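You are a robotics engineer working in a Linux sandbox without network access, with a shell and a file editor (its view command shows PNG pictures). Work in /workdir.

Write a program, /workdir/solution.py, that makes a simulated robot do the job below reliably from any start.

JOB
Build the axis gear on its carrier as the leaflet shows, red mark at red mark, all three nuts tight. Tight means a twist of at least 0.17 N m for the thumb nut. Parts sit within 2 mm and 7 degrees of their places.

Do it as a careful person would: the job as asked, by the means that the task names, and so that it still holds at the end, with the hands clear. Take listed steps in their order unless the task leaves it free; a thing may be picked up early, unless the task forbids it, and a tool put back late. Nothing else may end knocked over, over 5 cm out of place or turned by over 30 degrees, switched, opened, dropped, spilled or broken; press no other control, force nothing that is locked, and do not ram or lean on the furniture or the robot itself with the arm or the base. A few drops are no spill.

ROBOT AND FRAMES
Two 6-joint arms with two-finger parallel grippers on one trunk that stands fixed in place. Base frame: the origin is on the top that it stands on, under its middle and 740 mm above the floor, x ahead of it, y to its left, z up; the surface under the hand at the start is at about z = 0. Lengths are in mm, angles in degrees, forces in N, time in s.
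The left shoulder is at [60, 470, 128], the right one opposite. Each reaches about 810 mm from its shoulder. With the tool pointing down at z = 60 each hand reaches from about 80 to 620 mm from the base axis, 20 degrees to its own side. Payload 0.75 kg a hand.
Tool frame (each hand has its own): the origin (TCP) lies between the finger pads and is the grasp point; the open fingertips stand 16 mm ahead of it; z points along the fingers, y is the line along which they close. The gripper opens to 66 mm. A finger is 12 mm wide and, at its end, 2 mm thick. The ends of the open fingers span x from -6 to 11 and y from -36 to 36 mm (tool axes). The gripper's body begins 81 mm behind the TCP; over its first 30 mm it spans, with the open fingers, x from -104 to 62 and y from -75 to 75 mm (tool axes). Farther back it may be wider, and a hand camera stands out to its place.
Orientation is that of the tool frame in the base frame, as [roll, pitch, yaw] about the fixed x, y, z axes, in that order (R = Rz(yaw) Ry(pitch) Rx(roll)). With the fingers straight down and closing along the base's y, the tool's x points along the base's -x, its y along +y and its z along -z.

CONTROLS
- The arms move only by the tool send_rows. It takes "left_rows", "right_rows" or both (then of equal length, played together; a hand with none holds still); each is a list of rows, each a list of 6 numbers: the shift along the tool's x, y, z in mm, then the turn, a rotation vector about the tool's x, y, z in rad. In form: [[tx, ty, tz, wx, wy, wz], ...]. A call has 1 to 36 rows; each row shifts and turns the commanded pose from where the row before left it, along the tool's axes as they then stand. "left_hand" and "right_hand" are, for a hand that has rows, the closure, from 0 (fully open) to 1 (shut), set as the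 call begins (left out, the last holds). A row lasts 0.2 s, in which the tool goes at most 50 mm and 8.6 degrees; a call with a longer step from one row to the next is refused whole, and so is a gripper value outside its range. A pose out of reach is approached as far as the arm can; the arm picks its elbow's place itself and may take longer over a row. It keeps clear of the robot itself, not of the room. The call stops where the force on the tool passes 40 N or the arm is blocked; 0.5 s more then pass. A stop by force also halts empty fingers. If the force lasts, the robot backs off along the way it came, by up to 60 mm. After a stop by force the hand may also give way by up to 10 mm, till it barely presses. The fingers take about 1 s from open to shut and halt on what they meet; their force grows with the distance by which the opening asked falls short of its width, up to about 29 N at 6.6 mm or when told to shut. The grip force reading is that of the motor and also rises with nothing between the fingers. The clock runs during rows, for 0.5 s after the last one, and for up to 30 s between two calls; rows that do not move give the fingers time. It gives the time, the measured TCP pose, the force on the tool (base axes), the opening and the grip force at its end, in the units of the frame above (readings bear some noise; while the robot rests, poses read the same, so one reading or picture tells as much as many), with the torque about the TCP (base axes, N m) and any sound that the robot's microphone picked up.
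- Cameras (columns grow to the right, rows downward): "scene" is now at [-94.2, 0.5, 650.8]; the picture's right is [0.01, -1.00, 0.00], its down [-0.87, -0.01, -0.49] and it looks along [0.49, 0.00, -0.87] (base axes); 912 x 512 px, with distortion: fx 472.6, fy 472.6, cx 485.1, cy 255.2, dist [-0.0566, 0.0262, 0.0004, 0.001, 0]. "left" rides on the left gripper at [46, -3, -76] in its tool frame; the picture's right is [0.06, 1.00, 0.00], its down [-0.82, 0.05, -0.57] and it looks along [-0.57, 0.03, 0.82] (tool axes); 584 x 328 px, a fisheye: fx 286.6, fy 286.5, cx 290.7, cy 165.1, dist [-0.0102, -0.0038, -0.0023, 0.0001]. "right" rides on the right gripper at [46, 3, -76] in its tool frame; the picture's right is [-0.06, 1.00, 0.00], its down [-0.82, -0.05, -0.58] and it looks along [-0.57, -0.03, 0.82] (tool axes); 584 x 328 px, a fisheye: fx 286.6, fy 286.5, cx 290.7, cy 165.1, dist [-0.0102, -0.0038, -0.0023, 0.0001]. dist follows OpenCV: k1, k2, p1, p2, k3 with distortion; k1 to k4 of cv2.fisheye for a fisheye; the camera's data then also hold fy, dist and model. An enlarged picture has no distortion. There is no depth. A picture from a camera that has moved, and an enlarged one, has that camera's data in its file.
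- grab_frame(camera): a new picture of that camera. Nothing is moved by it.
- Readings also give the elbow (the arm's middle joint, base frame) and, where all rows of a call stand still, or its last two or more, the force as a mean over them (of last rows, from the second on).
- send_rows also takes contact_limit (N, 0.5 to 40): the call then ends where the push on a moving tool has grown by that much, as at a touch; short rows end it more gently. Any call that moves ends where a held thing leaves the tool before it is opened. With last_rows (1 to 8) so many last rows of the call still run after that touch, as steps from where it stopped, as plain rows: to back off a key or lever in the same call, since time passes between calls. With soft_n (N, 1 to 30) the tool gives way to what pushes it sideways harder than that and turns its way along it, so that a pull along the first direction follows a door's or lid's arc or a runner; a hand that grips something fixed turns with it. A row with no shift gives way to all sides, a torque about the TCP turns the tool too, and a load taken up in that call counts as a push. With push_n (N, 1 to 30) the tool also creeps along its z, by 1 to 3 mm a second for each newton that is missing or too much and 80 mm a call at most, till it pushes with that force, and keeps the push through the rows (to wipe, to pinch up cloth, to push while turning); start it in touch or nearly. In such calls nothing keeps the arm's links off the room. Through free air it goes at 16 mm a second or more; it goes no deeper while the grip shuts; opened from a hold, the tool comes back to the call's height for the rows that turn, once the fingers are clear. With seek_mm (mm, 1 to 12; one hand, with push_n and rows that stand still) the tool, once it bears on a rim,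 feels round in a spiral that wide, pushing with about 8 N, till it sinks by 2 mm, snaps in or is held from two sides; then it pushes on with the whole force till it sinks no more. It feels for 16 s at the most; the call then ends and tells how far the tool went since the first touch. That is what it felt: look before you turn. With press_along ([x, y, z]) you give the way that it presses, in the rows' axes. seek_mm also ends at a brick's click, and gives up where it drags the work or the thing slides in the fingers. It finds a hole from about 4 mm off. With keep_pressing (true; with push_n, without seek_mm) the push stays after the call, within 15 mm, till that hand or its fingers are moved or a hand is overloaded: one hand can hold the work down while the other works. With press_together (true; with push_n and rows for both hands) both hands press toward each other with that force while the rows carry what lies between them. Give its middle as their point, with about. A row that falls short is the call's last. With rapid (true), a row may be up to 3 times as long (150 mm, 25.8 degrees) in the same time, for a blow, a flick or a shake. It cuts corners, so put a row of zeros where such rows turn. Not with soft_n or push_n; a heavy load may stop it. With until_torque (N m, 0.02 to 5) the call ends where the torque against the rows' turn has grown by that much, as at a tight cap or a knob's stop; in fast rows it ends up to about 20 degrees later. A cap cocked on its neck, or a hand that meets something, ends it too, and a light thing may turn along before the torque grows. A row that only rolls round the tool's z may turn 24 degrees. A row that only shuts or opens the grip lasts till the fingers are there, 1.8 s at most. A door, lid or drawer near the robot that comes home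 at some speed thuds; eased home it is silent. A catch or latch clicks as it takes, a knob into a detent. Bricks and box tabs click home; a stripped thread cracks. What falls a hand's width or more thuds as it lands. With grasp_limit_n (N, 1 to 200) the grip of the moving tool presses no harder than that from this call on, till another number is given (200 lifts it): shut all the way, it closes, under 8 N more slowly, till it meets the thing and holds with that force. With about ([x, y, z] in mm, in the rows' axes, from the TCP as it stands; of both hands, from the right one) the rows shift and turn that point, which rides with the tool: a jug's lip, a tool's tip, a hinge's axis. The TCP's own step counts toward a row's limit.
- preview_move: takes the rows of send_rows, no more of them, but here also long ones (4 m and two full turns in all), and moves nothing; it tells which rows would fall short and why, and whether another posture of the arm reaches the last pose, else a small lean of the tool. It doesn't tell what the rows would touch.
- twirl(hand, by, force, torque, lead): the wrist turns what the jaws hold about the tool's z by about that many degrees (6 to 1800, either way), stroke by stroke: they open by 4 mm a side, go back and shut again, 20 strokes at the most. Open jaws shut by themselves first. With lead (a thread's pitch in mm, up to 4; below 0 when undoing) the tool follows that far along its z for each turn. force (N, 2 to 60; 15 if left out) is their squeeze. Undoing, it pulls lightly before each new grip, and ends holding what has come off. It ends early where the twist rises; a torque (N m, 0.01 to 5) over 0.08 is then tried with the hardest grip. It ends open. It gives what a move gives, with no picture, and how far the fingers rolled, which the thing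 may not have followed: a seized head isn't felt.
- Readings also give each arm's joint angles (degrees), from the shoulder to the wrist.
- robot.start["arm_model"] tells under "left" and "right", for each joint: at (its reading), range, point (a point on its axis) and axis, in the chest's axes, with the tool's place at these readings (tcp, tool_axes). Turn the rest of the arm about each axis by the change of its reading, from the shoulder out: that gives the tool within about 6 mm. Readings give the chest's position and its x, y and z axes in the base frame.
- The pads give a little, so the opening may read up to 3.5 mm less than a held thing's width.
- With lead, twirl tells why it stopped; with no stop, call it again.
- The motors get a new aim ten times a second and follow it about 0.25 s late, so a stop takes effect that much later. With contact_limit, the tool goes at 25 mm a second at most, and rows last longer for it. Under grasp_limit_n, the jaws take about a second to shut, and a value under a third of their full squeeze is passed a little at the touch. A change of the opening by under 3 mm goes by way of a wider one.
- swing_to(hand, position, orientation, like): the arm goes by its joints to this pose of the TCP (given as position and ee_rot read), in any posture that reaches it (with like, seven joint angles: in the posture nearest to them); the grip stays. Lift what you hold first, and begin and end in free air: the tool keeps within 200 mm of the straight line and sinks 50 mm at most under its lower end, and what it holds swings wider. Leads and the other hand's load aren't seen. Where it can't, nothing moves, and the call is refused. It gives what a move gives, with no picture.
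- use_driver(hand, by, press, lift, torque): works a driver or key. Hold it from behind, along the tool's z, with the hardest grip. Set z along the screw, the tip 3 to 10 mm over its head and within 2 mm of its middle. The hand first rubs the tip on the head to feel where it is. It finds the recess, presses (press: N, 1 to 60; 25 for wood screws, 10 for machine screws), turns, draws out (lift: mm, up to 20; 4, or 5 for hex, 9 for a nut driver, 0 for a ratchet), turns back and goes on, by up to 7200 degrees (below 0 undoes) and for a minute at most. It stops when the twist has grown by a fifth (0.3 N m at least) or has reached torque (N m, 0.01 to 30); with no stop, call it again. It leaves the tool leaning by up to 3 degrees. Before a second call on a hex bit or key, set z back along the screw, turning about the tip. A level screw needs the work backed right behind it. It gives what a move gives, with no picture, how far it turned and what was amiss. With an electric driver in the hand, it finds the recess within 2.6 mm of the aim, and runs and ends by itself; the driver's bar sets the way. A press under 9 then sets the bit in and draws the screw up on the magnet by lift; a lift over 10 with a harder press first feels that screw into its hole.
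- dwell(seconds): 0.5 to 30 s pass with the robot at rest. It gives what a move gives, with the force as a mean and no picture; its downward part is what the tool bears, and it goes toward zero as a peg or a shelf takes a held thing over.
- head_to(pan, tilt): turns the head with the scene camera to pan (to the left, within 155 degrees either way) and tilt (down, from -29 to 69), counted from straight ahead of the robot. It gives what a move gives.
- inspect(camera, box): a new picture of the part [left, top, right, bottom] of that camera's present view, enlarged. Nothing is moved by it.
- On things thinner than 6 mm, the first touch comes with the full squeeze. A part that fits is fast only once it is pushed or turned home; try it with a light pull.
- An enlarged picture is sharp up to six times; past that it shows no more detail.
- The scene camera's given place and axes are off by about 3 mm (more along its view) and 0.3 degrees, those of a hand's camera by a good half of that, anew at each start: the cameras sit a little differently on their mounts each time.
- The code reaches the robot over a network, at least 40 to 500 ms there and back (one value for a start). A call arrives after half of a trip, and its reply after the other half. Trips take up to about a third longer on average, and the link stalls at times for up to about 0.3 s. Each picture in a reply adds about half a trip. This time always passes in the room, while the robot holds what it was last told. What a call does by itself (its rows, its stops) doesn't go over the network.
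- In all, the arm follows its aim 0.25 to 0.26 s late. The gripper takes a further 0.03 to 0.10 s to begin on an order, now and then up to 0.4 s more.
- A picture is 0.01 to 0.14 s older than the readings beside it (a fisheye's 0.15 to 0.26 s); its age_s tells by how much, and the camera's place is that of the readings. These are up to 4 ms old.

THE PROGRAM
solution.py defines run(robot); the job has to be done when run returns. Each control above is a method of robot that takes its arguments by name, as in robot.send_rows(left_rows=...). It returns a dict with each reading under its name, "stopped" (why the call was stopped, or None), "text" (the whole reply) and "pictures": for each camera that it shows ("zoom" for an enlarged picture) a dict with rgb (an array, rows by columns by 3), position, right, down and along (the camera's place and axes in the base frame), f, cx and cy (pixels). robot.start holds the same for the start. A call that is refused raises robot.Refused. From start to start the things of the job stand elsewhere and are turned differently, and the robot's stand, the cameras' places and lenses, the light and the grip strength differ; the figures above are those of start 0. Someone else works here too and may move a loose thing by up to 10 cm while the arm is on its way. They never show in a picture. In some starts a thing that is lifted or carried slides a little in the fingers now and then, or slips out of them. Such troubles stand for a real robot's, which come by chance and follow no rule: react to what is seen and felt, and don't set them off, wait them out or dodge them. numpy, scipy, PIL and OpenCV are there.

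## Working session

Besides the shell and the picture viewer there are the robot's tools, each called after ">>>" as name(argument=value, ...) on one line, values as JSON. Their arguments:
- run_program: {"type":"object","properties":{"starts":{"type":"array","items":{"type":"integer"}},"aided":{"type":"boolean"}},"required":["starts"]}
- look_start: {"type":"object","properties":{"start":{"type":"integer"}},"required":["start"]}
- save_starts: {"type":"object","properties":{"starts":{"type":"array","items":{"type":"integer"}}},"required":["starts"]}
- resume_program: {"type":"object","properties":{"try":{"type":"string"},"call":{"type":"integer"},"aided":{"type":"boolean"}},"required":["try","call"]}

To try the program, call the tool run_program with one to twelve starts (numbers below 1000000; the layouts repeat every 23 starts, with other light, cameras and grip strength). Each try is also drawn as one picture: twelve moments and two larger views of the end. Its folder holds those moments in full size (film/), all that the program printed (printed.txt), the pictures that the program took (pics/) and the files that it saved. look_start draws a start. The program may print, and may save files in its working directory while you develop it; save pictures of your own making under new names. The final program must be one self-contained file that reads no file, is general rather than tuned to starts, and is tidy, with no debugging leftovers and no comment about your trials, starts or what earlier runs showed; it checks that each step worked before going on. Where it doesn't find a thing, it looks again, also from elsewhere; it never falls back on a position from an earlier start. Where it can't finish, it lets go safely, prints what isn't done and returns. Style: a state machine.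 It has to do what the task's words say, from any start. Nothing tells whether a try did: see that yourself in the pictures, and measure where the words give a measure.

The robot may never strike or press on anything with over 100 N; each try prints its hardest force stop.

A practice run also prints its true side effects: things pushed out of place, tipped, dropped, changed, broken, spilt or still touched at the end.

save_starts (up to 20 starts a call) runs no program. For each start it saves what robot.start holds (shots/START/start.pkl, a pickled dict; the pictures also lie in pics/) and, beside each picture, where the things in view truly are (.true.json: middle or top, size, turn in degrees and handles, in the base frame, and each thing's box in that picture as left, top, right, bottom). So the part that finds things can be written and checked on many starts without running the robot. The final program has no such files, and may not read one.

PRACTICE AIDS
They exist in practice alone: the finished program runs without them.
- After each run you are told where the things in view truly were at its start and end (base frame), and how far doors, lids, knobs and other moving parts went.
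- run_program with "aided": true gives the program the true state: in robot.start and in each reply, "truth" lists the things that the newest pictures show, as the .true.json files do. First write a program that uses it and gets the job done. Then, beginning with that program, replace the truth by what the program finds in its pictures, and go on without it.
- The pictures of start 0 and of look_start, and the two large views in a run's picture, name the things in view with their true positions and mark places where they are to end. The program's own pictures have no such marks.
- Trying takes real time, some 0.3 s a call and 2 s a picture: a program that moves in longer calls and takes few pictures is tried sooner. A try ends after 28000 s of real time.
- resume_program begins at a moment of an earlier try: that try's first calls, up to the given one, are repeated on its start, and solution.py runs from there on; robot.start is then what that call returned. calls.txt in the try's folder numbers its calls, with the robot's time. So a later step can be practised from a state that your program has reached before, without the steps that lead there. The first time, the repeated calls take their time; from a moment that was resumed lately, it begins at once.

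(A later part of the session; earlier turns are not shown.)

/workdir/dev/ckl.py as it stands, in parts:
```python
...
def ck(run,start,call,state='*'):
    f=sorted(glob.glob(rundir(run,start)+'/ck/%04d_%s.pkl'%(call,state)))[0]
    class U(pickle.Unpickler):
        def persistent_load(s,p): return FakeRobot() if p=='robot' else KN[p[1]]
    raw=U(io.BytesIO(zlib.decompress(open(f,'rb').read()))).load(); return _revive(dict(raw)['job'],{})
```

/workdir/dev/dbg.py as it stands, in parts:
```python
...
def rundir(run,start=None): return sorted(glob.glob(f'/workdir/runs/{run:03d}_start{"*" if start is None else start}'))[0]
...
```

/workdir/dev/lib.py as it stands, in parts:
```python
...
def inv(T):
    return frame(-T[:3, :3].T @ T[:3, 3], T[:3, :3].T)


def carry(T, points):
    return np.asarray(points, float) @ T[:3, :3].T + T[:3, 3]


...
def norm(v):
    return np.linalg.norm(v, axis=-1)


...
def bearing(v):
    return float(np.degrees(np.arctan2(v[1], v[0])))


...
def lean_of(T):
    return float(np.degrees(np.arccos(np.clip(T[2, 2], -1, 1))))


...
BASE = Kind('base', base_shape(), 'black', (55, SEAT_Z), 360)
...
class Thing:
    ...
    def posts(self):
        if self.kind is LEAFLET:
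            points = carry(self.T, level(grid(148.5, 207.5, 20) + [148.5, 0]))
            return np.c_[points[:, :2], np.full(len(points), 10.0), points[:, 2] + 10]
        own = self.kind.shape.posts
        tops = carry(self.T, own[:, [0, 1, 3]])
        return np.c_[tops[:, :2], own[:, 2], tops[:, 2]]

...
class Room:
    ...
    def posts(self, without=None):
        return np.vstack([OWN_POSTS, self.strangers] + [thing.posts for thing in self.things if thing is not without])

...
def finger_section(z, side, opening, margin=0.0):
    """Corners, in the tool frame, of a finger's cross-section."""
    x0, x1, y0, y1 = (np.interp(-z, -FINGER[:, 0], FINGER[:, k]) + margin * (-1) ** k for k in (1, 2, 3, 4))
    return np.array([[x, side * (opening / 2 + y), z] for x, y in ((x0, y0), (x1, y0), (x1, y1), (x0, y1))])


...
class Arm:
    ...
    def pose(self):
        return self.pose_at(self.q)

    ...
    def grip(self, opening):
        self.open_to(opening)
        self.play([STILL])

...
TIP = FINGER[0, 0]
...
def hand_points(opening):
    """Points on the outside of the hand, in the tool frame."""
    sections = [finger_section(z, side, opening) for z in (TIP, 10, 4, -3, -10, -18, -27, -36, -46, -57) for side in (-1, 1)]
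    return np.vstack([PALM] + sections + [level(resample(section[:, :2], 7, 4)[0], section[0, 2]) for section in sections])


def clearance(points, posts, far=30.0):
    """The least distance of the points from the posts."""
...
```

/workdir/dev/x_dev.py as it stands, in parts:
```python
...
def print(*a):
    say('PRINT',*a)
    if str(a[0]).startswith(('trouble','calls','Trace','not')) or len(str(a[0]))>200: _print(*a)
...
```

```bash
cd /workdir/dev; cat x_dev.py | head -150; cat mk.py; cat sm.py; cat dbg.py; cat ckl.py
```

```text
# ---- dev harness: logs, checkpoints
import pickle,time,os,sys,json,traceback,zlib,io
np.set_printoptions(suppress=True,linewidth=200,precision=2)
LOG=[]; OUT=open('trace.txt','w'); CTX={}
_print=print
def print(*a):
    say('PRINT',*a)
    if str(a[0]).startswith(('trouble','calls','Trace','not')) or len(str(a[0]))>200: _print(*a)
def say(*a): _print('[%d %.0f]'%(CTX['robot'].n,CTX['robot'].t),*a,file=OUT,flush=True)
class Spy:
    def __init__(s,r,n): s.r=r; s.n=n; s.start=r.start; s.Refused=r.Refused; s.t=0
    def __getattr__(s,k):
        def f(**a):
            s.n+=1; rep=getattr(s.r,k)(**a); s.t=rep.get('t',s.t) or s.t
            odd=[x for x in a if x in('push_n','seek_mm','contact_limit')]
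            if k not in('dwell','send_rows','inspect','grab_frame','swing_to','head_to') or rep['stopped'] or odd or any(w in rep['text'] for w in('ound','short','reach')): say('  TEXT',k,rep['stopped'],'|',brief(rep['text']))
            return rep
        return f
def brief(t): return ' / '.join(l for l in t.splitlines() if not l.startswith(('t:','left_','right_','chest','head pan')))[:600]
def keep(tag,view,**k):
    os.makedirs('v',exist_ok=True); name='v/%04d_%s.jpg'%(len(LOG),tag.replace(' ','_')); cv2.imwrite(name,view.rgb[:,:,::-1],[cv2.IMWRITE_JPEG_QUALITY,97,cv2.IMWRITE_JPEG_SAMPLING_FACTOR,cv2.IMWRITE_JPEG_SAMPLING_FACTOR_444])
    view.entry=dict(tag=tag,file=name,call=CTX['robot'].n,fits=[],covered=cv2.imencode('.png',view.covered)[1],pic=dict(f=view.focal[0],fy=view.focal[1],cx=view.centre[0],cy=view.centre[1],model=view.model,dist=view.dist,position=view.T[:3,3],right=view.T[:3,0],down=view.T[:3,1],along=view.T[:3,2]),**k)
    LOG.append(view.entry)
KINDS={k.name:k for k in list(globals().values()) if isinstance(k,Kind)}; SHN={id(k.shape):n for n,k in KINDS.items()}
def wrapm(cls,name,after):
    old=getattr(cls,name)
    def new(self,*a,**k):
        r=old(self,*a,**k); after(self,r,*a,**k); return r
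    new.__name__=name; setattr(cls,name,new)
def _look(self,v,*a,**k): keep(CTX.get('state','')+'_'+CTX.get('kind',''),v,tool=self.pose,q=self.q,width=self.width,side=self.side); say('  look',len(LOG)-1)
wrapm(Arm,'look',_look)
def _fit(self,r,views,bodies,start,spread,others=(),*a,**k):
    e=getattr(views[0],'entry',None)
    if e is not None:
        e['fits'].append(dict(bodies=[(SHN.get(id(s)),T) for s,T in bodies],others=[(SHN.get(id(s)),T) for s,T in others],start=start,T=self.T,share=self.share,spread=spread))
        if not CTX.get('mute'): say('    fit',SHN.get(id(bodies[0][0])),'share %.2f n %d'%(self.share,self.count),step_between(start,self.T))
wrapm(Fit,'__init__',_fit)
def _miss(self,r,p): say('  miss',r,'dq',self.q-self.aim,'F',np.array(self.reply[self.side+'_contact_force']))
wrapm(Arm,'miss',_miss)
wrapm(Arm,'grip',lambda self,r,o,**k:say('  grip',o,'->',self.width,self.reply[self.side+'_grip_force']))
class P(pickle.Pickler):
    def persistent_id(s,o): return 'robot' if isinstance(o,Spy) else ('kind',o.name) if isinstance(o,Kind) else None
    def reducer_override(s,o):
        if type(o).__name__ in CLASSES and not isinstance(o,type): return (dict,([('__cls__',type(o).__name__)],),None,None,iter(o.__dict__.items()))
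        return NotImplemented
def _fs(self,T): say('  SEAT',self.kind.name,step_between(self.plan.goal,T[0]) if T else None)
wrapm(Job,'find_at_seat',_fs)
def _sv(self,r,room,whole,tiles):
    for v in [whole]+tiles: keep('survey',v)
wrapm(Survey,'__init__',_sv)
wrapm(Survey,'find_parts',lambda self,r,w:say('  FOUND',' | '.join('%s %.0f %.0f %.0f s%.2f'%(t.kind.name,*t.place,t.score) for t in self.room.loose),'|| rest',' '.join('%s %.2f'%(t.kind.name,t.score) for t in sorted(r,key=lambda t:-t.score) if not any(map(t.clashes,self.room.loose)))[:150]))
CLASSES=('Job','Arm','Room','Thing','Plan','Grip')
def revive(o,memo):
    if id(o) in memo: return memo[id(o)]
    if isinstance(o,dict) and '__cls__' in o:
        x=memo[id(o)]=object.__new__(globals()[o['__cls__']]); x.__dict__.update({k:revive(v,memo) for k,v in o.items() if k!='__cls__'}); return x
    if type(o) is list: x=memo[id(o)]=[]; x.extend(revive(v,memo) for v in o); return x
    if type(o) is tuple: return tuple(revive(v,memo) for v in o)
    return o
def load_job(path,spy):
    class U(pickle.Unpickler):
        def persistent_load(s,p): return spy if p=='robot' else KINDS[p[1]]
    raw=U(io.BytesIO(zlib.decompress(open(path,'rb').read()))).load(); d=dict(raw); d['job']=revive(raw['job'],{}); return d
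def checkpoint(job,name):
    os.makedirs('ck',exist_ok=True)
    for a in job.arms:
        a.reply={k:v for k,v in a.reply.items() if k!='pictures'}; a.lens=dict(a.lens,rgb=np.zeros_like(a.lens['rgb']))
    b=io.BytesIO(); P(b).dump(dict(job=job,state=name,n=job.robot.n)); open('ck/%04d_%s.pkl'%(job.robot.n,name),'wb').write(zlib.compress(b.getvalue(),1))
def enter(job,name):
    CTX['state']=name; CTX['kind']=job.steps[0][0].name if job.steps else ''
    p=job.plan
    say('==',name,CTX['kind'],*( (p.arm.side,'lean',p.grip.lean,'cost %.1f'%p.cost,'relay %s'%p.rest.place if p.rest else '',p.part.kind.name,p.part.place) if name=='approach' else ()))
    checkpoint(job,name); pickle.dump(LOG,open('log.pkl','wb'))
    if CTX.get('stop') and CTX['stop'](job,name): raise SystemExit
def instrument(names):
    for n in names:
        def mk(n,old):
            def new(self,*a): enter(self,n); return old(self,*a)
            new.__name__=n; return new
        setattr(Job,n,mk(n,getattr(Job,n)))
import inspect as _i
instrument(STATES)
def run(robot):
    spy=CTX['robot']=Spy(robot,0); CTX['stop']=globals().get('STOP'); t0=time.time()
    try:
        if RESUME:
            d=load_job(RESUME,spy); job=d['job']; spy.n=d['n']; state=getattr(job,globals().get('AT') or d['state'])
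            for k,v in Job.__dict__.get('DEFAULTS',{}).items(): job.__dict__.setdefault(k,v)
            if 'PATCH' in globals(): PATCH(job)
        else:
            job=Job(spy); state=job.begin
            if 'PATCH0' in globals(): PATCH0(job)
        job.run(state)
    except SystemExit: pass
    except Exception: say(traceback.format_exc()); print(traceback.format_exc()[-400:])
    pickle.dump(LOG,open('log.pkl','wb')); print('calls',spy.n,'real %.0f s'%(time.time()-t0),'left',len(job.steps))

_bf=best_fit
def best_fit(view,kind,poses,*a):
    CTX['mute']=1; f=_bf(view,kind,poses,*a); CTX['mute']=0; e=getattr(view,'entry',None)
    if e is not None:
        F=e['fits'][-4:]; n=[x for x in F if x['bodies'][0][0]==kind.name and x['T'] is not f.T]; e['fits']=[x for x in e['fits'] if not any(x is y for y in n)]; e['fits'][-1]['start']=poses[0]
        say('    best',kind.name,'share %.2f n %d'%(f.share,f.count),step_between(poses[0],f.T),'rivals',' '.join('%.2f@%.0f'%(x['share'],norm(x['T'][:3,3]-f.T[:3,3])) for x in n if norm(x['T'][:3,3]-f.T[:3,3])>.7))
    return f

_follow=Arm.follow
def follow(arm,path,*a,**k):
    ok=_follow(arm,path,*a,**k)
    if CTX.get('state') in('tighten','screw'): say('   ','turn' if arm.closure==1 else 'back','pos',arm.pose[:3,3],'d',arm.pose[:3,3]-arm.pose_at(path[-1])[:3,3],'q6 %.1f/%.1f'%(arm.q[5],path[-1][5]),'w',arm.width,'Fz',arm.push,'Tz',arm.reply[arm.side+'_torque'][2])
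    return ok
Arm.follow=follow
wrapm(Job,'over_the_stud',lambda self,r:say('  STUD',r,(inv(self.seen)@self.arm.pose@self.held)[:3,3]-self.steps[0][1]))
_rel=Job.release
def release(self):
    if self.kind is NUT: say('TWISTS',np.array(self.twists))
    return _rel(self)
Job.release=release
"""python mk.py [RUN[_START] CALL] [--stop EXPR] [--at STATE] [--x file]: dev build, optionally resuming a checkpoint"""
import sys,glob,re,argparse,build
ap=argparse.ArgumentParser(); ap.add_argument('run',nargs='?'); ap.add_argument('call',nargs='?',type=int); ap.add_argument('--stop'); ap.add_argument('--at'); ap.add_argument('--x'); a=ap.parse_args()
s=build.source(); open('/workdir/dev/lib.py','w').write(s)
job=s[s.index('    # states'):]; job=job[:job.index('\ndef run(')] if '\ndef run(' in job else job
states=sorted(set(re.findall(r'def (\w+)\(self\):',job))&set(re.findall(r'self\.(\w+)\b(?![(.\[])',s)+['begin']))
ck=None
if a.run:
    r=a.run.split('_'); d=sorted(glob.glob('/workdir/runs/%03d_start%s'%(int(r[0]),r[1] if len(r)>1 else '*')))[0]
    ck=sorted(glob.glob(d+'/ck/%04d_*.pkl'%a.call),key=lambda f:__import__('os').path.getmtime(f))[0]; print(ck)
s+='\n\nSTATES=%r\nRESUME=%r\nAT=%r\n'%(states,ck,a.at)+('STOP=lambda job,name: %s\n'%a.stop if a.stop else '')
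if a.x: s+=open('/workdir/dev/'+a.x).read()
s+=open('/workdir/dev/x_dev.py').read()
open('/workdir/solution.py','w').write(s); compile(s,'s','exec'); print(states)
"""python sm.py RUN: one summary per start"""
import sys,glob,re
for d in sorted(glob.glob('/workdir/runs/%03d_start*'%int(sys.argv[1])),key=lambda d:int(d.split('start')[-1])):
    L=(open(d+'/trace.txt').read().splitlines() if __import__('os').path.exists(d+'/trace.txt') else ['none']) or ['none']; n=int(d.split('start')[-1]); print('--',n,'layout',n%23,L[-1][:90],'| twists',[l.split('TWISTS')[1].strip() for l in L if 'TWISTS' in l],'relays',sum('relay' in l for l in L))
    st=''
    for l in L:
        if '] ==' in l: st=l.split('==')[1][:40]
        if 'PRINT trouble' in l or 'Traceback' in l or 'STUD False' in l or 'ound' in l and 'TEXT' in l: print('    ',l[:150],'<',st)
import pickle,glob,json,numpy as np,cv2
from view import sheet,load
import lib; from lib import *
np.set_printoptions(suppress=True,linewidth=200,precision=2)
def draw(view, bodies, T, others=(), zoom=1, img=None, colour=(0, 255, 0),gamma=1):
    if img is None:
        img = cv2.resize(view.rgb, None, fx=zoom, fy=zoom, interpolation=cv2.INTER_CUBIC)
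        if gamma!=1: img=((img/255.)**gamma*255).astype(np.uint8)
    p, _ = view.visible_edges(bodies, T, others)
    for u in (view.project(carry(T, p)) + 0.5) * zoom - 0.5:
        cv2.circle(img, tuple(np.round(u * 16).astype(int)), 12, colour, -1, cv2.LINE_AA, 4)
    return img
def truth(k): return json.load(open(f'/workdir/shots/{k%23}/pics/000_scene.true.json'))['things']
def rundir(run,start=None): return sorted(glob.glob(f'/workdir/runs/{run:03d}_start{"*" if start is None else start}'))[0]
def log(run,start=None):
    d=rundir(run,start); L=pickle.load(open(d+'/log.pkl','rb'))
    for i,l in enumerate(L): l['dir']=d; l['i']=i
    return L
def vw(l):
    v=View(dict(l['pic'],rgb=cv2.imread(l['dir']+'/'+l['file'])[:,:,::-1])); v.covered=cv2.imdecode(l['covered'],0); return v
def shade(v,img=None):
    img=(v.rgb if img is None else img).copy(); m=cv2.resize(v.covered,img.shape[1::-1])
    cv2.drawContours(img,cv2.findContours(m,cv2.RETR_LIST,cv2.CHAIN_APPROX_SIMPLE)[0],-1,(255,0,255),1); return img
def scatter(x,y,c,title,yr=None,w=330,h=280):
    im=np.full((h,w,3),255,np.uint8); x=np.array(x,float); y=np.array(y,float); x0,x1=x.min(),x.max()+1e-9; y0,y1=yr or (y.min(),y.max())
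    P=lambda a,b:(int(35+(a-x0)/(x1-x0)*(w-45)),int(h-20-(b-y0)/(y1-y0)*(h-40)))
    for g in np.linspace(y0,y1,11): cv2.line(im,P(x0,g),P(x1,g),(215,)*3); cv2.putText(im,'%.1f'%g,(0,P(0,g)[1]+4),0,.38,(0,0,0))
    for a,b,k in zip(x,y,c): cv2.circle(im,P(a,b),2,k,-1)
    cv2.putText(im,'%s  x %.2f..%.2f'%(title,x0,x1),(35,12),0,.42,(0,0,0)); return im
KN={x.name:x for x in vars(lib).values() if isinstance(x,Kind)}
def named(L): return [(KN[n].shape,T) for n,T in L if n]
def show(run,start,ids,cols=3,w=500,fits=True,gamma=1):
    L=log(run,start); ims=[]
    for i in ids:
        v=vw(L[i]); img=shade(v); img=((img/255.)**gamma*255).astype(np.uint8)
        for f,c in zip(L[i]['fits'][-3:] if fits else [],[(0,255,0),(255,255,0),(0,255,255)]): img=draw(v,named(f['bodies']),f['T'],named(f['others']),img=img,colour=c)
        cv2.putText(img,'%d %s'%(i,L[i]['tag']),(5,20),0,.7,(255,255,255),2); ims.append(img)
    sheet(ims,cols,w)
def show2(items,cols=3,w=560,gamma=.8,last=2,start=False):
    ims=[]
    for run,st,ids in items:
        L=log(run,st)
        for i in ids:
            v=vw(L[i]); img=shade(v); img=((img/255.)**gamma*255).astype(np.uint8)
            for f in L[i]['fits'][-last:] if last else []:
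                base=f['bodies'][0][0]=='base'; img=draw(v,named(f['bodies']),f['T'],named(f['others']),img=img,colour=(0,255,255) if base else (0,255,0))
                if start and not base: img=draw(v,named(f['bodies']),f['start'],named(f['others']),img=img,colour=(255,0,0))
            cv2.putText(img,'%d/%d %s'%(st,i,L[i]['tag']),(5,20),0,.7,(255,255,255),2); ims.append(img)
    sheet(ims,cols,w)
"""offline loader of checkpoints: from ckl import *; job=ck(run,start,call)"""
import glob,io,zlib,pickle,build
open('/workdir/dev/lib.py','w').write(build.source())
from dbg import *
class FakeRobot:
    Refused=KeyError; n=0
def _revive(o,memo):
    if id(o) in memo: return memo[id(o)]
    if isinstance(o,dict) and '__cls__' in o:
        x=memo[id(o)]=object.__new__(getattr(lib,o['__cls__'])); x.__dict__.update({k:_revive(v,memo) for k,v in o.items() if k!='__cls__'}); return x
    if type(o) is list: x=memo[id(o)]=[]; x.extend(_revive(v,memo) for v in o); return x
    if type(o) is tuple: return tuple(_revive(v,memo) for v in o)
    return o
def ck(run,start,call,state='*'):
    f=sorted(glob.glob(rundir(run,start)+'/ck/%04d_%s.pkl'%(call,state)))[0]
    class U(pickle.Unpickler):
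        def persistent_load(s,p): return FakeRobot() if p=='robot' else KN[p[1]]
    raw=U(io.BytesIO(zlib.decompress(open(f,'rb').read()))).load(); return _revive(dict(raw)['job'],{})
```

```bash
cd /workdir/runs; ls 024_start128 024_start128/v | head -60; cat 024_start128/trace.txt | cut -c1-230 | head -150
```

```text
024_start128:
calls.txt
ck
film
film.png
log.pkl
pics
printed.txt
solution.py
trace.txt
v

024_start128/v:
0000_survey.jpg
0001_survey.jpg
0002_survey.jpg
0003_survey.jpg
0004_survey.jpg
0005_survey.jpg
0006_survey.jpg
0007_survey.jpg
0008_survey.jpg
0009_survey.jpg
0010_survey.jpg
0011_survey.jpg
0012_survey.jpg
0013_calibrate_ring.jpg
0014_calibrate_ring.jpg
0015_calibrate_ring.jpg
0016_calibrate_ring.jpg
0017_calibrate_ring.jpg
0018_calibrate_ring.jpg
0019_calibrate_ring.jpg
0020_calibrate_ring.jpg
0021_calibrate_ring.jpg
0022_approach_ring.jpg
0023_bring_ring.jpg
0024_insert_ring.jpg
0025_insert_ring.jpg
0026_insert_ring.jpg
0027_insert_ring.jpg
0028_set_down_ring.jpg
0029_approach_ring.jpg
0030_bring_ring.jpg
0031_insert_ring.jpg
0032_check_ring.jpg
[0 0] == begin ring
[5 8] == survey ring
[19 9]     fit ring share 0.80 n 1447 [ 0.28 -0.5  -0.11 -0.    0.03 -0.06]
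[19 9]     fit gold cam share 0.79 n 238 [ 0.34  0.41 -0.   -0.01 -0.01  8.59]
[19 9]     fit gold cam share 0.22 n 696 [-0.2  -0.27 -0.    0.    0.   -2.9 ]
[19 9]     fit blue disc share 0.87 n 1116 [ 0.32  0.11 -0.3  -0.02  0.08 -1.88]
[19 9]     fit black cam share 0.29 n 384 [-0.09 -0.09 -0.01 -0.   -0.   -1.77]
[19 9]     fit black cam share 0.32 n 382 [ 0.18 -0.66 -0.    0.   -0.    2.64]
[19 9]     fit black cam share 0.26 n 792 [ 0.04 -0.28  0.   -0.    0.   -1.77]
[19 9]     fit black cam share 0.20 n 374 [-0.31  0.31  0.01  0.    0.01  0.43]
[19 9]     fit black cam share 0.20 n 386 [-0.05  0.08 -0.    0.   -0.   -0.53]
[19 9]     fit black cam share 0.30 n 366 [-0.17  0.28 -0.02 -0.02 -0.   -0.15]
[19 9]     fit black cam share 0.79 n 386 [ 0.43  0.31 -0.01  0.    0.01 -8.31]
[19 9]     fit black cam share 0.23 n 378 [-0.03 -0.21 -0.    0.    0.    0.52]
[19 9]     fit black cam share 0.31 n 376 [ 0.54  0.53 -0.03  0.02 -0.    0.19]
[19 9]     fit red disc share 0.87 n 1880 [ 0.53  0.56 -0.09 -0.04  0.03 -0.32]
[19 9]     fit red disc share 0.87 n 1880 [ 0.46  0.06 -0.1  -0.04  0.03 -0.32]
[19 9]     fit sleeve share 0.26 n 283 [-0.23  0.83 -0.   -0.   -0.   -0.  ]
[19 9]     fit sleeve share 0.70 n 999 [-0.4   0.26 -0.01 -0.    0.01 -0.  ]
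[19 9]     fit sleeve share 0.66 n 566 [-0.02  0.43 -0.   -0.01  0.01  0.  ]
[19 9]     fit sleeve share 0.68 n 1136 [ 0.27 -0.2  -0.01  0.01  0.01 -0.  ]
[19 9]     fit sleeve share 0.19 n 566 [ 0.41 -0.17  0.    0.   -0.   -0.  ]
[19 9]     fit sleeve share 0.29 n 566 [ 0.48 -0.48 -0.01 -0.    0.    0.  ]
[19 9]     fit pin share 0.86 n 588 [-0.16  0.46  0.01  0.    0.01 -0.  ]
[19 9]     fit pin share 0.38 n 438 [-0.69  0.02 -0.   -0.04  0.01 -0.  ]
[19 9]     fit pin share 0.74 n 876 [ 0.18  0.26  0.01  0.01  0.03 -0.  ]
[19 9]     fit pin share 0.31 n 880 [ 0.39 -1.24 -0.01 -0.03 -0.    0.  ]
[19 9]     fit pin share 0.31 n 880 [ 0.22 -0.77  0.01 -0.06 -0.01 -0.  ]
[19 9]     fit pin share 0.27 n 394 [-0.19  0.15  0.    0.01  0.    0.  ]
[19 9]     fit pin share 0.26 n 219 [-0.21 -0.23  0.   -0.   -0.    0.  ]
[19 9]     fit pin share 0.34 n 777 [-0.93  0.16 -0.01 -0.01  0.   -0.  ]
[19 9]     fit pin share 0.24 n 634 [-0.31  0.1   0.01  0.02  0.01  0.  ]
[19 9]     fit pin share 0.35 n 721 [ 0.91 -0.17  0.01 -0.    0.   -0.  ]
[19 9]     fit pin share 0.38 n 440 [-0.87 -0.34 -0.01 -0.01  0.   -0.  ]
[19 9]     fit pin share 0.36 n 440 [-0.24 -0.43  0.01  0.01  0.   -0.  ]
[19 9]     fit pin share 0.32 n 440 [-0.01 -0.44 -0.   -0.    0.   -0.  ]
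[19 9]     fit pin share 0.34 n 440 [-0.29  0.09 -0.   -0.    0.   -0.  ]
[19 9]     fit pin share 0.34 n 774 [-1.6   0.23 -0.01 -0.01 -0.   -0.  ]
[19 9]     fit pin share 0.35 n 721 [ 0.91  0.34  0.01 -0.    0.   -0.  ]
[19 9]     fit pin share 0.39 n 440 [-0.61  0.17 -0.01 -0.01  0.   -0.  ]
[19 9]     fit pin share 0.80 n 219 [ 0.5  -0.52  0.02  0.    0.01  0.  ]
[19 9]     fit pin share 0.76 n 440 [ 0.26 -0.06  0.02  0.    0.01  0.  ]
[19 9]     fit pin share 0.83 n 438 [ 0.1   0.19  0.01  0.01  0.01 -0.  ]
[19 9]     fit pin share 0.82 n 660 [ 0.03 -0.24  0.02  0.01  0.02 -0.  ]
[19 9]     fit pin share 0.83 n 419 [ 0.6  -0.31  0.02  0.01  0.01  0.  ]
[19 9]     fit cover share 0.75 n 388 [-0.08  0.36  0.04 -0.01 -0.01  0.89]
[19 9]     fit thumb nut share 0.77 n 404 [ 0.3  -0.24 -0.   -0.01 -0.    0.  ]
[19 9]     fit thumb nut share 0.77 n 446 [ 0.47 -0.42 -0.   -0.01 -0.   -0.  ]
[19 9]     fit thumb nut share 0.25 n 384 [ 0.41 -1.02 -0.01 -0.01  0.    0.  ]
[19 9]     fit thumb nut share 0.77 n 408 [-0.25 -0.45 -0.01 -0.01 -0.01  0.  ]
[19 9]     fit thumb nut share 0.22 n 781 [-0.44 -0.03 -0.01 -0.    0.   -0.  ]
[19 9]     fit thumb nut share 0.24 n 740 [-0.44 -0.34 -0.02 -0.   -0.   -0.  ]
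[19 9]     fit thumb nut share 0.28 n 357 [ 0.24 -0.85 -0.03 -0.01  0.    0.  ]
[19 9]     fit thumb nut share 0.33 n 402 [-0.02 -0.15  0.   -0.   -0.01  0.  ]
[19 9]     fit lying sleeve share 0.25 n 390 [ 0.65 -0.19 -0.01  0.   -0.   -4.58]
[19 9]     fit lying sleeve share 0.44 n 598 [ 0.14 -0.2   0.02  0.    0.01 -1.06]
[19 9]     fit lying pin share 0.34 n 232 [ 1.53 -0.33  0.01 -0.    0.   -0.61]
[19 9]     fit lying pin share 0.40 n 237 [-0.16  0.74 -0.   -0.   -0.    3.36]
[19 9]     fit lying pin share 0.37 n 671 [-0.29  0.27 -0.01 -0.   -0.01  1.79]
[19 9]     fit lying pin share 0.37 n 186 [ 0.75  0.78  0.01 -0.    0.    0.34]
[19 9]     fit lying pin share 0.38 n 402 [ 0.05 -0.39  0.    0.   -0.    0.21]
[19 9]     fit lying pin share 0.36 n 237 [-0.2  -0.19 -0.    0.    0.    0.16]
[19 9]     fit lying pin share 0.43 n 1028 [-0.84  0.68  0.01 -0.    0.   -0.37]
[19 9]     fit lying pin share 0.41 n 1024 [-0.01 -0.22 -0.    0.    0.   -0.24]
[19 9]     fit lying pin share 0.33 n 470 [ 1.88  0.27  0.02 -0.    0.    0.45]
[19 9]     fit lying pin share 0.31 n 472 [ 2.38  0.1   0.02 -0.   -0.   -0.05]
[19 9]     fit lying pin share 0.35 n 478 [ 0.35 -0.5   0.01  0.    0.   -2.1 ]
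[19 9]     fit lying pin share 0.27 n 518 [-0.15 -0.38  0.01  0.    0.    1.8 ]
[19 9]     fit lying pin share 0.32 n 472 [-0.59 -0.86  0.    0.    0.    3.83]
[19 9]     fit lying pin share 0.21 n 231 [-0.21  0.34  0.   -0.   -0.    0.18]
[19 9]     fit lying pin share 0.34 n 468 [ 0.29 -0.33  0.    0.    0.    4.03]
[19 9]     fit lying pin share 0.23 n 231 [ 0.92 -0.18  0.01 -0.    0.   -0.53]
[19 9]     fit lying pin share 0.32 n 468 [ 0.05  0.75 -0.    0.   -0.    3.95]
[19 9]     fit lying pin share 0.36 n 466 [-0.33  0.23  0.02 -0.   -0.    3.1 ]
[19 9]     fit lying pin share 0.34 n 484 [-0.03  0.34  0.01  0.    0.   -2.95]
[19 9]     fit lying pin share 0.25 n 234 [-0.24  0.31  0.   -0.   -0.    2.32]
[19 9]     fit lying pin share 0.23 n 512 [ 0.4   0.2  -0.02  0.   -0.   -3.22]
[19 9]     fit lying pin share 0.26 n 228 [ 1.4  -0.11  0.02  0.    0.   -1.37]
[19 9]     fit lying thumb nut share 0.38 n 442 [ 0.   -1.14  0.04 -0.   -0.    7.1 ]
[19 9]     fit lying thumb nut share 0.42 n 468 [-0.21 -0.83  0.01  0.    0.01  3.5 ]
[19 9]     fit lying thumb nut share 0.42 n 468 [ 0.24 -0.77  0.01  0.    0.01  0.45]
[19 9]     fit lying thumb nut share 0.46 n 442 [ 0.13 -0.55  0.04  0.   -0.01  2.57]
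[19 9]     fit lying thumb nut share 0.30 n 408 [-0.68  0.3   0.04 -0.   -0.   -1.35]
[19 9]     fit lying thumb nut share 0.25 n 249 [-0.45  0.4  -0.   -0.    0.    2.61]
[19 9]     fit lying thumb nut share 0.33 n 512 [-0.47  0.25  0.04 -0.   -0.   -3.04]
[19 9]     fit lying thumb nut share 0.26 n 358 [ 0.18  0.08  0.    0.   -0.   10.52]
[19 9]     fit lying thumb nut share 0.27 n 396 [ 1.16  0.33 -0.01 -0.    0.   -1.57]
[19 9]     fit lying thumb nut share 0.29 n 520 [-0.31  0.17  0.03 -0.   -0.    4.28]
[19 9]     fit lying thumb nut share 0.22 n 240 [-0.22 -0.06 -0.    0.    0.01 -0.03]
[19 9]     fit lying thumb nut share 0.26 n 414 [ 1.43  0.92 -0.02 -0.   -0.    2.05]
[19 9]     fit lying thumb nut share 0.33 n 488 [-0.43 -0.16  0.02  0.    0.    0.71]
[19 9]     fit slanting thumb nut share 0.30 n 442 [ 1.09 -0.31  0.02  0.    0.    2.48]
[19 9]     fit slanting thumb nut share 0.43 n 466 [-0.15 -0.92  0.03  0.   -0.    5.44]
[19 9]     fit slanting thumb nut share 0.21 n 281 [ 0.12 -0.99  0.01  0.    0.    1.8 ]
[19 9]     fit slanting thumb nut share 0.18 n 197 [-0.03 -0.25  0.    0.   -0.   -0.99]
[19 9]     fit slanting thumb nut share 0.37 n 488 [-0.04 -0.68 -0.01  0.    0.   -1.6 ]
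[19 9]     fit slanting thumb nut share 0.37 n 440 [-0.12  1.05  0.01 -0.    0.    1.23]
[19 9]     fit slanting thumb nut share 0.28 n 464 [-0.3   0.41 -0.    0.   -0.   -3.13]
[19 9]     fit slanting thumb nut share 0.39 n 464 [-0.34  1.15  0.01 -0.   -0.   -0.67]
[19 9]     fit slanting thumb nut share 0.36 n 681 [ 0.34  1.35  0.02 -0.   -0.01 -3.06]
[19 9]     fit slanting thumb nut share 0.40 n 504 [ 0.41 -0.25 -0.01  0.   -0.   -1.02]
[19 9]     fit slanting thumb nut share 0.20 n 256 [ 0.44 -0.31 -0.    0.    0.   -3.59]
[19 9]     fit slanting thumb nut share 0.26 n 183 [-0.28 -0.33 -0.   -0.   -0.    5.81]
[19 9]     fit slanting thumb nut share 0.14 n 426 [-0.42  1.34  0.01 -0.   -0.   -3.16]
[19 9]     fit slanting thumb nut share 0.20 n 238 [-0.2  -0.25 -0.    0.    0.   -1.07]
[19 9]     fit slanting thumb nut share 0.29 n 242 [ 0.53 -1.86 -0.01  0.   -0.    5.66]
[19 9]     fit slanting thumb nut share 0.38 n 442 [-0.26 -0.53  0.02  0.    0.    4.79]
[19 9]     fit slanting thumb nut share 0.40 n 390 [ 0.57  0.54  0.02 -0.    0.   -1.4 ]
[19 9]     fit slanting thumb nut share 0.26 n 262 [-0.06 -0.52  0.01  0.   -0.    0.04]
[19 9]     fit slanting thumb nut share 0.36 n 568 [ 0.75  0.43 -0.   -0.   -0.    5.56]
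[19 9]     fit slanting thumb nut share 0.26 n 414 [ 0.07  0.87  0.01 -0.   -0.01  0.3 ]
[19 9]     fit slanting thumb nut share 0.21 n 534 [-0.49 -0.22  0.   -0.   -0.    3.6 ]
[19 9]     fit slanting thumb nut share 0.24 n 426 [-0.69  0.3  -0.01 -0.    0.   -0.84]
[19 9]     fit slanting thumb nut share 0.27 n 392 [ 0.49 -0.17  0.   -0.   -0.    3.34]
[19 9]     fit inverted thumb nut share 0.25 n 527 [ 0.22 -0.38  0.02 -0.   -0.   -0.  ]
[19 9]     fit inverted thumb nut share 0.31 n 440 [-0.57  0.7  -0.01 -0.    0.   -0.  ]
[19 9]     fit inverted thumb nut share 0.33 n 444 [ 0.32 -0.14  0.03 -0.   -0.   -0.  ]
[19 9]     fit inverted thumb nut share 0.25 n 444 [-0.25 -0.1   0.    0.   -0.   -0.  ]
[19 9]     fit inverted thumb nut share 0.34 n 337 [-0.28 -0.59 -0.    0.    0.    0.  ]
[19 9]   FOUND blue disc 151 294 0 s0.94 | red disc 401 258 0 s0.92 | cover 134 -93 0 s0.87 | black cam 489 31 0 s0.86 | ring 185 124 0 s0.84 | gold cam 333 -169 0 s0.83 | sleeve 425 -362 0 s0.82 | sleeve 517 -373 0 s0.82 | sleeve
[19 9] == calibrate ring
[22 50]   look 13
[22 50]     fit base share 0.68 n 805 [-2.3   2.65 11.4   2.07 -4.08 -0.56]
[25 55]   look 14
[25 55]     fit base share 0.70 n 839 [ 1.53  2.56 -2.05 -0.31  0.15  0.06]
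[28 58]   look 15
[28 58]     fit base share 0.69 n 819 [-0.35 -1.39 -0.32 -0.19 -0.08  0.09]
[31 62]   look 16
[31 62]     fit base share 0.63 n 881 [-0.44  0.48 -0.71  0.06 -0.03 -0.05]
[34 66]   look 17
[34 66]     fit base share 0.45 n 783 [ 1.02 -0.36  1.35 -0.68 -0.61  0.16]
[38 74]   look 18
[38 74]     fit base share 0.66 n 835 [-0.42  1.83  3.74  1.53 -2.66  3.57]
[41 78]   look 19
[41 78]     fit base share 0.66 n 846 [ 1.18 -2.03  0.09  0.2   0.01 -0.01]
[44 82]   look 20
[44 82]     fit base share 0.64 n 814 [ 0.32 -1.75 -0.17 -0.05  0.18 -0.07]
[47 85]   look 21
[47 85]     fit base share 0.68 n 855 [-0.03 -1.26  0.14  0.06 -0.08  0.06]
[47 85] == search ring
[47 85] == choose ring
[47 85] == approach ring right lean 0 cost 8.4  ring [184.54 124.33   0.  ]
[51 94]   look 22
[51 94]     best ring share 0.65 n 548 [-0.15 -2.5  -0.35 -0.15 -0.03  0.08] rivals 
[51 94] == grasp ring
[52 97]   miss [0.53 0.   0.32] dq [-0.04 -0.22  0.35 -0.04 -0.36  0.02] F [0.4 2.8 2. ]
[53 99]   grip 0 -> 26.6 32.9
[53 99] == bring ring
[56 106]   look 23
[56 106]     best ring share 0.67 n 463 [ 0.25 -1.08  0.75 -0.44 -0.33  0.14] rivals 
```

```bash
cd /workdir/runs; cat > /workdir/dev/tr.sh <<'E'
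#!/bin/bash
# tr.sh RUN START FROM_CALL [TO_CALL]
awk -v a=$3 -v b=${4:-99999} '{n=substr($1,2)+0; if(n>=a && n<=b) print}' /workdir/runs/$(printf %03d $1)_start$2/trace.txt | grep -v '^\[[0-9]* [0-9]*\]     fit [^b]' | grep -v 'fit b[l]' | cut -c1-${W:-170}
E
chmod +x /workdir/dev/tr.sh; /workdir/dev/tr.sh 24 128 53; for s in 108 115 117 120 122 125 135; do echo "-- $s"; /workdir/dev/tr.sh 24 $s 40 | sed -n '/== insert/,$p' | grep -E 'miss|SEAT|==|trouble'; done
```

```text
[53 99]   grip 0 -> 26.6 32.9
[53 99] == bring ring
[56 106]   look 23
[56 106]     best ring share 0.67 n 463 [ 0.25 -1.08  0.75 -0.44 -0.33  0.14] rivals 
[56 106]     fit base share 0.65 n 453 [-1.86 -0.57 -0.6  -0.07 -0.01 -0.07]
[56 106] == insert ring
[57 110]   miss [ 0.85 -1.92 -3.11] dq [-0.17  0.16  0.39 -0.05 -0.29 -0.13] F [ 1.1  0.  -1. ]
[58 113]   miss [-0.61  1.43  1.25] dq [ 0.15  0.33 -0.8  -0.03  0.7   0.2 ] F [ 1.6  0.7 -1.9]
[59 116]   miss [-1.03 -1.46 -3.99] dq [-0.08  0.23  0.47  0.2  -0.29 -0.01] F [ 0.2 -1.7 -2.2]
[61 117]   look 24
[61 117]     best ring share 0.68 n 462 [-0.23 -0.13  0.26  0.01  0.    0.06] rivals 
[61 117]     fit base share 0.59 n 314 [-0.21 -0.12  0.44 -0.09  0.01 -0.02]
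[62 122]   miss [ 0.25 -0.15  3.  ] dq [ 0.01 -0.35 -0.   -0.11  0.17  0.05] F [0.2 0.6 5.6]
[63 125]   miss [0.33 0.31 2.8 ] dq [-0.05 -0.2  -0.23  0.1   0.3  -0.12] F [2.3 3.8 6.8]
[64 128]   miss [0.56 0.71 2.87] dq [ 0.06 -0.09 -0.44 -0.19  0.42  0.14] F [1.  2.2 3.8]
[65 131]   miss [-0.33  0.08 -1.79] dq [-0.    0.24 -0.04  0.09 -0.03 -0.01] F [ 1.6  3.4 -2.1]
[66 134]   miss [0.42 0.44 1.85] dq [-0.08 -0.05 -0.29  0.16  0.27 -0.13] F [ 1.5  2.1 -1.4]
[67 137]   miss [ 0.94  0.5  -0.18] dq [-0.08 -0.04  0.05  0.13 -0.29 -0.41] F [ 2.1  1.5 -1.7]
[69 138]   look 25
[69 138]     best ring share 0.67 n 457 [-0.15  0.08 -0.23 -0.1   0.    0.  ] rivals 
[69 138]     fit base share 0.61 n 379 [ 0.04  0.21  0.07  0.01 -0.04 -0.  ]
[70 143]   miss [-0.47 -0.41  2.61] dq [ 0.02 -0.44  0.23 -0.02  0.04  0.11] F [1.5 2.  5.8]
[71 146]   miss [-0.03 -0.04  2.7 ] dq [ 0.08 -0.31 -0.01 -0.22  0.17  0.29] F [0.2 0.7 5.4]
[72 149]   miss [0.08 0.16 3.07] dq [ 0.05 -0.16 -0.32 -0.12  0.48  0.12] F [-0.2 -0.2  1.7]
[73 152]   miss [ 0.29 -0.68  0.98] dq [-0.08  0.   -0.16 -0.02  0.33  0.11] F [ 1.9  0.8 -1.3]
[75 154]   look 26
[75 154]     best ring share 0.68 n 465 [ 0.01  0.16 -0.04  0.12  0.05  0.05] rivals 
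[75 154]     fit base share 0.62 n 388 [-0.06 -0.01  0.13 -0.08 -0.05  0.02]
[76 158]   miss [ 0.22 -0.27  2.52] dq [-0.01 -0.41  0.18 -0.14 -0.02  0.27] F [-0.1  2.2 -1. ]
[77 161]   miss [0.4  0.39 2.68] dq [ 0.04 -0.   -0.52 -0.13  0.58  0.07] F [2.3 2.9 4.5]
[78 165]   miss [-0.31  0.05  2.65] dq [-0.02 -0.19 -0.19  0.07  0.38  0.2 ] F [-0.7  0.5  0.2]
[79 168]   miss [1.07 0.07 0.41] dq [-0.05  0.11 -0.28 -0.13  0.18  0.04] F [ 1.4  1.7 -1.6]
[81 169]   look 27
[81 169]     best ring share 0.68 n 461 [-0.09 -0.09  0.19 -0.02  0.03  0.01] rivals 
[81 169]     fit base share 0.61 n 387 [ 0.04 -0.11 -0.03  0.03  0.03 -0.01]
[82 173]   miss [ 0.28 -0.66  3.14] dq [-0.09 -0.28 -0.12  0.07  0.42 -0.14] F [1.3 1.  2.6]
[82 173] PRINT trouble: the ring does not go in
[82 173] == recover ring
[82 173] == set_down ring
[85 182]   look 28
[85 182]     best ring share 0.69 n 469 [ 0.54 -0.33 -0.16  0.03 -0.09 -0.07] rivals 
[87 188]   grip 36 -> 36.3 0.0
[88 189] == choose ring
[88 189] == approach ring right lean 0 cost 8.0  ring [ 120.   -232.94    0.  ]
[91 194]   look 29
[91 194]     best ring share 0.62 n 510 [-0.11 -1.34 -0.84  0.02  0.06  0.06] rivals 
[91 194] == grasp ring
[92 198]   miss [1.48 0.88 3.32] dq [-0.2  -0.09 -0.77 -0.03  1.21 -0.32] F [1.  0.7 2.8]
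[93 201]   miss [ 1.3  -0.82  1.05] dq [-0.13 -0.3   0.11 -0.34  0.03  0.16] F [0.7 1.1 3. ]
[94 202]   grip 0 -> 24.9 32.8
[94 202] == bring ring
[97 208]   look 30
[97 208]     best ring share 0.76 n 451 [-0.12  0.78  0.48 -0.17 -0.16  0.08] rivals 
[97 208]     fit base share 0.77 n 360 [-1.19 -1.03 -0.51 -0.09 -0.13  0.15]
[97 208] == insert ring
[98 212]   miss [-0.25 -3.15 -2.47] dq [-0.11  0.22  0.07 -0.24  0.48  0.  ] F [ 1.   1.2 -1.2]
[99 215]   miss [ 1.28  0.41 -0.33] dq [-0.11  0.17 -0.19  0.04 -0.03 -0.01] F [ 1.6  0.3 -1.8]
[101 216]   look 31
[101 216]     best ring share 0.74 n 440 [-0.01  0.16 -0.25  0.01  0.   -0.03] rivals 
[101 216]     fit base share 0.70 n 341 [-0.1   0.21 -0.07  0.04 -0.04 -0.  ]
[102 221]   miss [ 0.58 -0.45 -0.77] dq [ 0.01  0.15 -0.14 -0.22  0.19  0.27] F [ 0.5  0.1 -0.9]
[103 222]   miss [ 0.45 -0.48 -1.36] dq [ 0.02  0.21 -0.1  -0.22  0.13  0.28] F [0.5 1.4 1.7]
[103 222] == release ring
[104 223]   grip 33.1 -> 32.5 0.0
[105 225] == check ring
[107 226]   look 32
[107 226]     fit base share 0.71 n 485 [ 0.62 -0.17 -0.08 -0.12  0.07 -0.15]
[107 226]     best ring share 0.77 n 510 [-0.03 -0.95  0.35  0.02  0.21 -0.1 ] rivals 
[107 226]   SEAT ring [-0.03 -0.95  0.35  0.02  0.21 -0.1 ]
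[107 226] == choose gold cam
[107 226] PRINT calls 107 real 409 s left 18
-- 108
[58 110] == insert ring
[59 113]   miss [-0.99  0.71 -6.06] dq [ 0.16  0.46  0.37 -0.24 -0.43  0.37] F [ 0.6 -0.1 -1.7]
[60 116]   miss [0.09 1.97 0.5 ] dq [-0.13 -0.1   0.04 -0.05  0.36 -0.23] F [ 0.3 -0.4 -2.1]
[61 119]   miss [0.75 0.99 0.41] dq [-0.24  0.01 -0.07  0.2   0.17 -0.48] F [ 1.   0.7 -1.8]
[64 125]   miss [-0.03 -0.04 -0.99] dq [-0.    0.17 -0.1   0.01  0.04 -0.11] F [1.8 0.8 1.9]
[65 126]   miss [ 0.02 -0.04 -0.79] dq [-0.01  0.14 -0.08  0.01  0.03 -0.09] F [-0.1 -0.6  2.5]
[65 126] == release ring
[67 130] == check ring
[69 131]   SEAT ring [ 0.17 -0.13  0.05  0.09 -0.15  0.97]
[69 131] == choose gold cam
-- 115
[58 90] == insert ring
[59 93]   miss [ 0.14  1.25 -4.81] dq [ 0.01  0.27  0.38 -0.21 -0.34  0.11] F [ 1.2 -1.5 -1.4]
[60 95]   miss [ 0.11  0.05 -1.67] dq [-0.05  0.29 -0.2   0.07  0.1  -0.2 ] F [ 1.1 -1.3 -2.3]
[61 98]   miss [ 0.42  0.82 -2.  ] dq [-0.03  0.24 -0.1  -0.11  0.17  0.07] F [ 0.9 -1.6 -1.8]
[64 103]   miss [-0.04  0.12  0.34] dq [ 0.03 -0.15  0.2  -0.1  -0.17  0.03] F [ 0.4 -0.3 -0.6]
[65 104]   miss [-0.02  0.1   0.35] dq [ 0.04 -0.18  0.25 -0.1  -0.23  0.04] F [ 1.4 -0.7  1.8]
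[65 104] == release ring
[67 106] == check ring
[69 108]   SEAT ring [ 0.16 -0.21  0.22  0.11 -0.05 -0.38]
[69 108] == choose gold cam
-- 117
[55 86] == insert ring
[56 88]   miss [-1.18  2.08 -3.26] dq [-0.02  0.2   0.34 -0.02 -0.06 -0.18] F [ 0.2 -0.2 -1. ]
[57 91]   miss [ 0.3   0.12 -1.15] dq [ 0.07  0.14 -0.02 -0.23 -0.05  0.16] F [ 0.7  0.2 -1.3]
[60 96]   miss [-0.15  0.13  1.05] dq [-0.06 -0.28  0.26  0.13 -0.27 -0.21] F [ 0.   0.6 -0.5]
[61 97]   miss [-0.08  0.13  1.14] dq [-0.06 -0.28  0.24  0.12 -0.25 -0.19] F [ 1.2 -0.5  2.1]
[61 97] == release ring
[63 100] == check ring
[65 101]   SEAT ring [-0.05 -0.18  0.16  0.06 -0.01  0.31]
[65 101] == choose gold cam
-- 120
[79 153] == insert ring
[80 156]   miss [-1.21  0.83 -5.28] dq [ 0.14  0.31  0.48 -0.19 -0.46  0.24] F [ 1.1  0.3 -1.3]
[81 159]   miss [0.99 1.09 0.12] dq [-0.12  0.07 -0.19 -0.11  0.33 -0.06] F [ 0.9  0.2 -0.5]
[84 165]   miss [-0.23 -0.11  1.03] dq [ 0.02 -0.09 -0.04  0.01  0.1  -0.06] F [ 0.7 -0.2  3.6]
[85 166]   miss [-0.18 -0.11  1.21] dq [ 0.03 -0.11 -0.05 -0.02  0.11 -0.03] F [ 0.  -0.1  4. ]
[85 166] == release ring
[87 169] == check ring
[89 170]   SEAT ring [-0.09 -0.4   0.25  0.09 -0.14 -0.05]
[89 170] == choose gold cam
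-- 122
[55 86] == insert ring
[56 90]   miss [ 1.02  1.45 -3.15] dq [-0.28  0.06  0.54  0.21 -0.56 -0.21] F [ 1.3 -1.6 -0.1]
[57 92]   miss [-1.1   0.8  -1.29] dq [ 0.08  0.32 -0.18 -0.04  0.44  0.2 ] F [ 0.2  2.4 -2.6]
[58 95]   miss [ 0.52  0.21 -0.75] dq [-0.    0.13 -0.06 -0.14  0.03  0.02] F [ 1.6 -1.4 -1.8]
[61 100]   miss [-0.02 -0.66 -0.21] dq [ 0.05 -0.12  0.19 -0.03 -0.37 -0.01] F [-0.3 -1.4 -0.5]
[62 100]   miss [-0.12 -0.52 -0.28] dq [ 0.08 -0.12  0.22 -0.07 -0.36  0.  ] F [ 0.7 -1.4 -1.3]
[62 100] == release ring
[64 103] == check ring
[66 104]   SEAT ring [ 0.2  -0.5   0.05  0.16  0.36  0.02]
[66 104] == choose gold cam
-- 125
[58 101] == insert ring
[59 105]   miss [ 0.37  1.9  -4.23] dq [-0.06  0.11  0.58 -0.21 -0.44  0.02] F [ 0.  -0.8 -0.3]
[60 108]   miss [-0.06  0.08 -2.  ] dq [ 0.04  0.38 -0.33 -0.11  0.28 -0.02] F [ 1.   0.4 -1.4]
[61 111]   miss [-0.43  0.54 -2.36] dq [ 0.03  0.25 -0.03 -0.05  0.1   0.01] F [ 1.3 -2.4 -2.4]
[64 116]   miss [-0.19  0.27  2.34] dq [-0.03 -0.25  0.02  0.1   0.19  0.  ] F [ 0.8 -0.8  4.6]
[65 117]   miss [-0.16  0.26  2.54] dq [-0.04 -0.26 -0.01  0.09  0.23  0.01] F [0.8 0.1 4. ]
[65 117] == release ring
[67 120] == check ring
[69 122]   SEAT ring [-0.06 -0.54  0.04  0.02 -0.11  0.01]
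[69 122] == choose gold cam
-- 135
[58 99] == insert ring
[59 103]   miss [ 0.21  2.36 -4.1 ] dq [-0.08  0.22  0.39 -0.2  -0.16  0.13] F [ 0.5  0.8 -1.8]
[60 106]   miss [-0.1   0.56 -1.22] dq [-0.02  0.1   0.07 -0.06 -0.09 -0.42] F [ 1.5 -1.4 -1.2]
[63 111]   miss [-0.12 -0.13 -0.04] dq [ 0.13  0.09 -0.21 -0.27  0.24  0.13] F [ 1.2 -1.3 -1. ]
[64 112]   miss [-0.11 -0.12 -0.35] dq [ 0.12  0.13 -0.22 -0.25  0.23  0.14] F [0.5 0.9 1.4]
[64 112] == release ring
[66 116] == check ring
[68 117]   SEAT ring [-0.01 -0.34 -0.09  0.01 -0.   -0.36]
[68 117] == choose gold cam
```

```bash
cd /workdir/dev; cat > t47.py <<'E'
from ckl import *
for st in (108,115,117,120,122,125,128,135):
    for f in sorted(glob.glob(rundir(24,st)+'/ck/*_re[lc]*.pkl')):
        n=int(f.split('/')[-1][:4]); job=ck(24,st,n,f.split('_')[-1][:-4])
        if job.held is None: continue
        a=job.arm; tips=[carry(inv(job.seen)@a.pose,finger_section(TIP,s,a.width)) for s in(-1,1)]
        ring=inv(job.seen)@a.pose@job.held
        print(st,f.split('/')[-1],'lean',job.plan.grip.lean,'ring',ring[:3,3],'tilt %.1f'%lean_of(ring),'tips z',[round(t[:,2].min(),1) for t in tips],'r',[round(norm(t[:,:2]).min(),1) for t in tips],'ang %.0f'%bearing(tips[0].mean(0)),'clear %.1f'%clearance(carry(inv(job.seen)@a.pose,hand_points(a.width)),BASE.shape.posts[-4:]),'F',a.push)
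E
python t47.py; ./tr.sh 24 120 40 60 | head -30; ./tr.sh 23 120 40 60 | head
```

```text
108 0065_release.pkl lean 0 ring [ 0.02 -0.04 25.21] tilt 0.1 tips z [np.float64(31.9), np.float64(31.6)] r [np.float64(39.2), np.float64(67.7)] ang 67 clear 4.1 F 2.5
115 0065_release.pkl lean 0 ring [-0.02  0.1  26.35] tilt 0.2 tips z [np.float64(31.9), np.float64(31.7)] r [np.float64(39.7), np.float64(68.2)] ang 65 clear 4.4 F 1.8
117 0061_release.pkl lean 0 ring [-0.09  0.14 27.14] tilt 0.3 tips z [np.float64(32.1), np.float64(31.6)] r [np.float64(39.3), np.float64(67.6)] ang 65 clear 4.9 F 2.1
120 0085_release.pkl lean 0 ring [-0.18 -0.11 27.21] tilt 0.1 tips z [np.float64(32.4), np.float64(32.1)] r [np.float64(38.9), np.float64(67.3)] ang 62 clear 4.7 F 4.0
122 0062_release.pkl lean 0 ring [-0.12 -0.52 25.72] tilt 0.3 tips z [np.float64(32.0), np.float64(32.2)] r [np.float64(67.5), np.float64(40.5)] ang -63 clear 4.8 F -1.3
125 0065_release.pkl lean 0 ring [-0.17  0.27 28.54] tilt 0.1 tips z [np.float64(33.2), np.float64(33.0)] r [np.float64(39.3), np.float64(67.8)] ang 66 clear 4.9 F 4.0
128 0082_recover.pkl lean 0 ring [-0.93 -0.04 29.35] tilt 0.1 tips z [np.float64(35.0), np.float64(35.0)] r [np.float64(38.9), np.float64(67.5)] ang 67 clear 5.4 F 2.6
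128 0103_release.pkl lean 0 ring [ 0.44 -0.48 24.64] tilt 0.3 tips z [np.float64(31.6), np.float64(31.4)] r [np.float64(67.9), np.float64(41.1)] ang -66 clear 3.5 F 1.7
135 0064_release.pkl lean 0 ring [-0.11 -0.12 25.64] tilt 0.3 tips z [np.float64(32.7), np.float64(32.5)] r [np.float64(39.0), np.float64(67.2)] ang 68 clear 4.0 F 1.4
[41 75]   look 19
[41 75]     fit base share 0.61 n 854 [ 0.   -1.03 -1.2   0.18  0.32 -0.08]
[44 78]   look 20
[44 78]     fit base share 0.61 n 793 [-0.84 -0.14 -0.53  0.02  0.12 -0.16]
[47 82]   look 21
[47 82]     fit base share 0.61 n 868 [ 0.29 -0.17 -0.83 -0.07 -0.02  0.08]
[50 85]   look 22
[50 85]     fit base share 0.54 n 792 [-0.17  0.06 -0.6  -0.04  0.13 -0.05]
[50 85] == search ring
[50 85] == choose ring
[50 85] == approach ring left lean 0 cost 8.6  ring [207.98 231.32   0.  ]
[53 90]   look 23
[53 90]     best ring share 0.05 n 496 [ 0.23  0.06 -0.07 -0.    0.    1.17] rivals 
[53 90] PRINT trouble: the ring is not where it was
[53 90] == recover ring
[54 92]   grip 36 -> 35.9 0.1
[54 92] == survey ring
[41 73]   look 19
[41 73]     fit base share 0.61 n 853 [-0.17 -0.67 -1.44  0.24  0.37 -0.07]
[44 76]   look 20
[44 76]     fit base share 0.61 n 791 [-0.71 -0.46 -0.29  0.    0.11 -0.17]
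[47 80]   look 21
[47 80]     fit base share 0.62 n 871 [ 0.21 -0.24 -0.59 -0.14 -0.01  0.07]
[50 84]   look 22
[50 84]     fit base share 0.56 n 788 [-0.61 -0.01 -0.84 -0.01  0.14 -0.04]
[50 84] == choose ring
[50 84] == approach ring left lean 0 cost 2.0  ring [208.04 231.26   0.  ]
```

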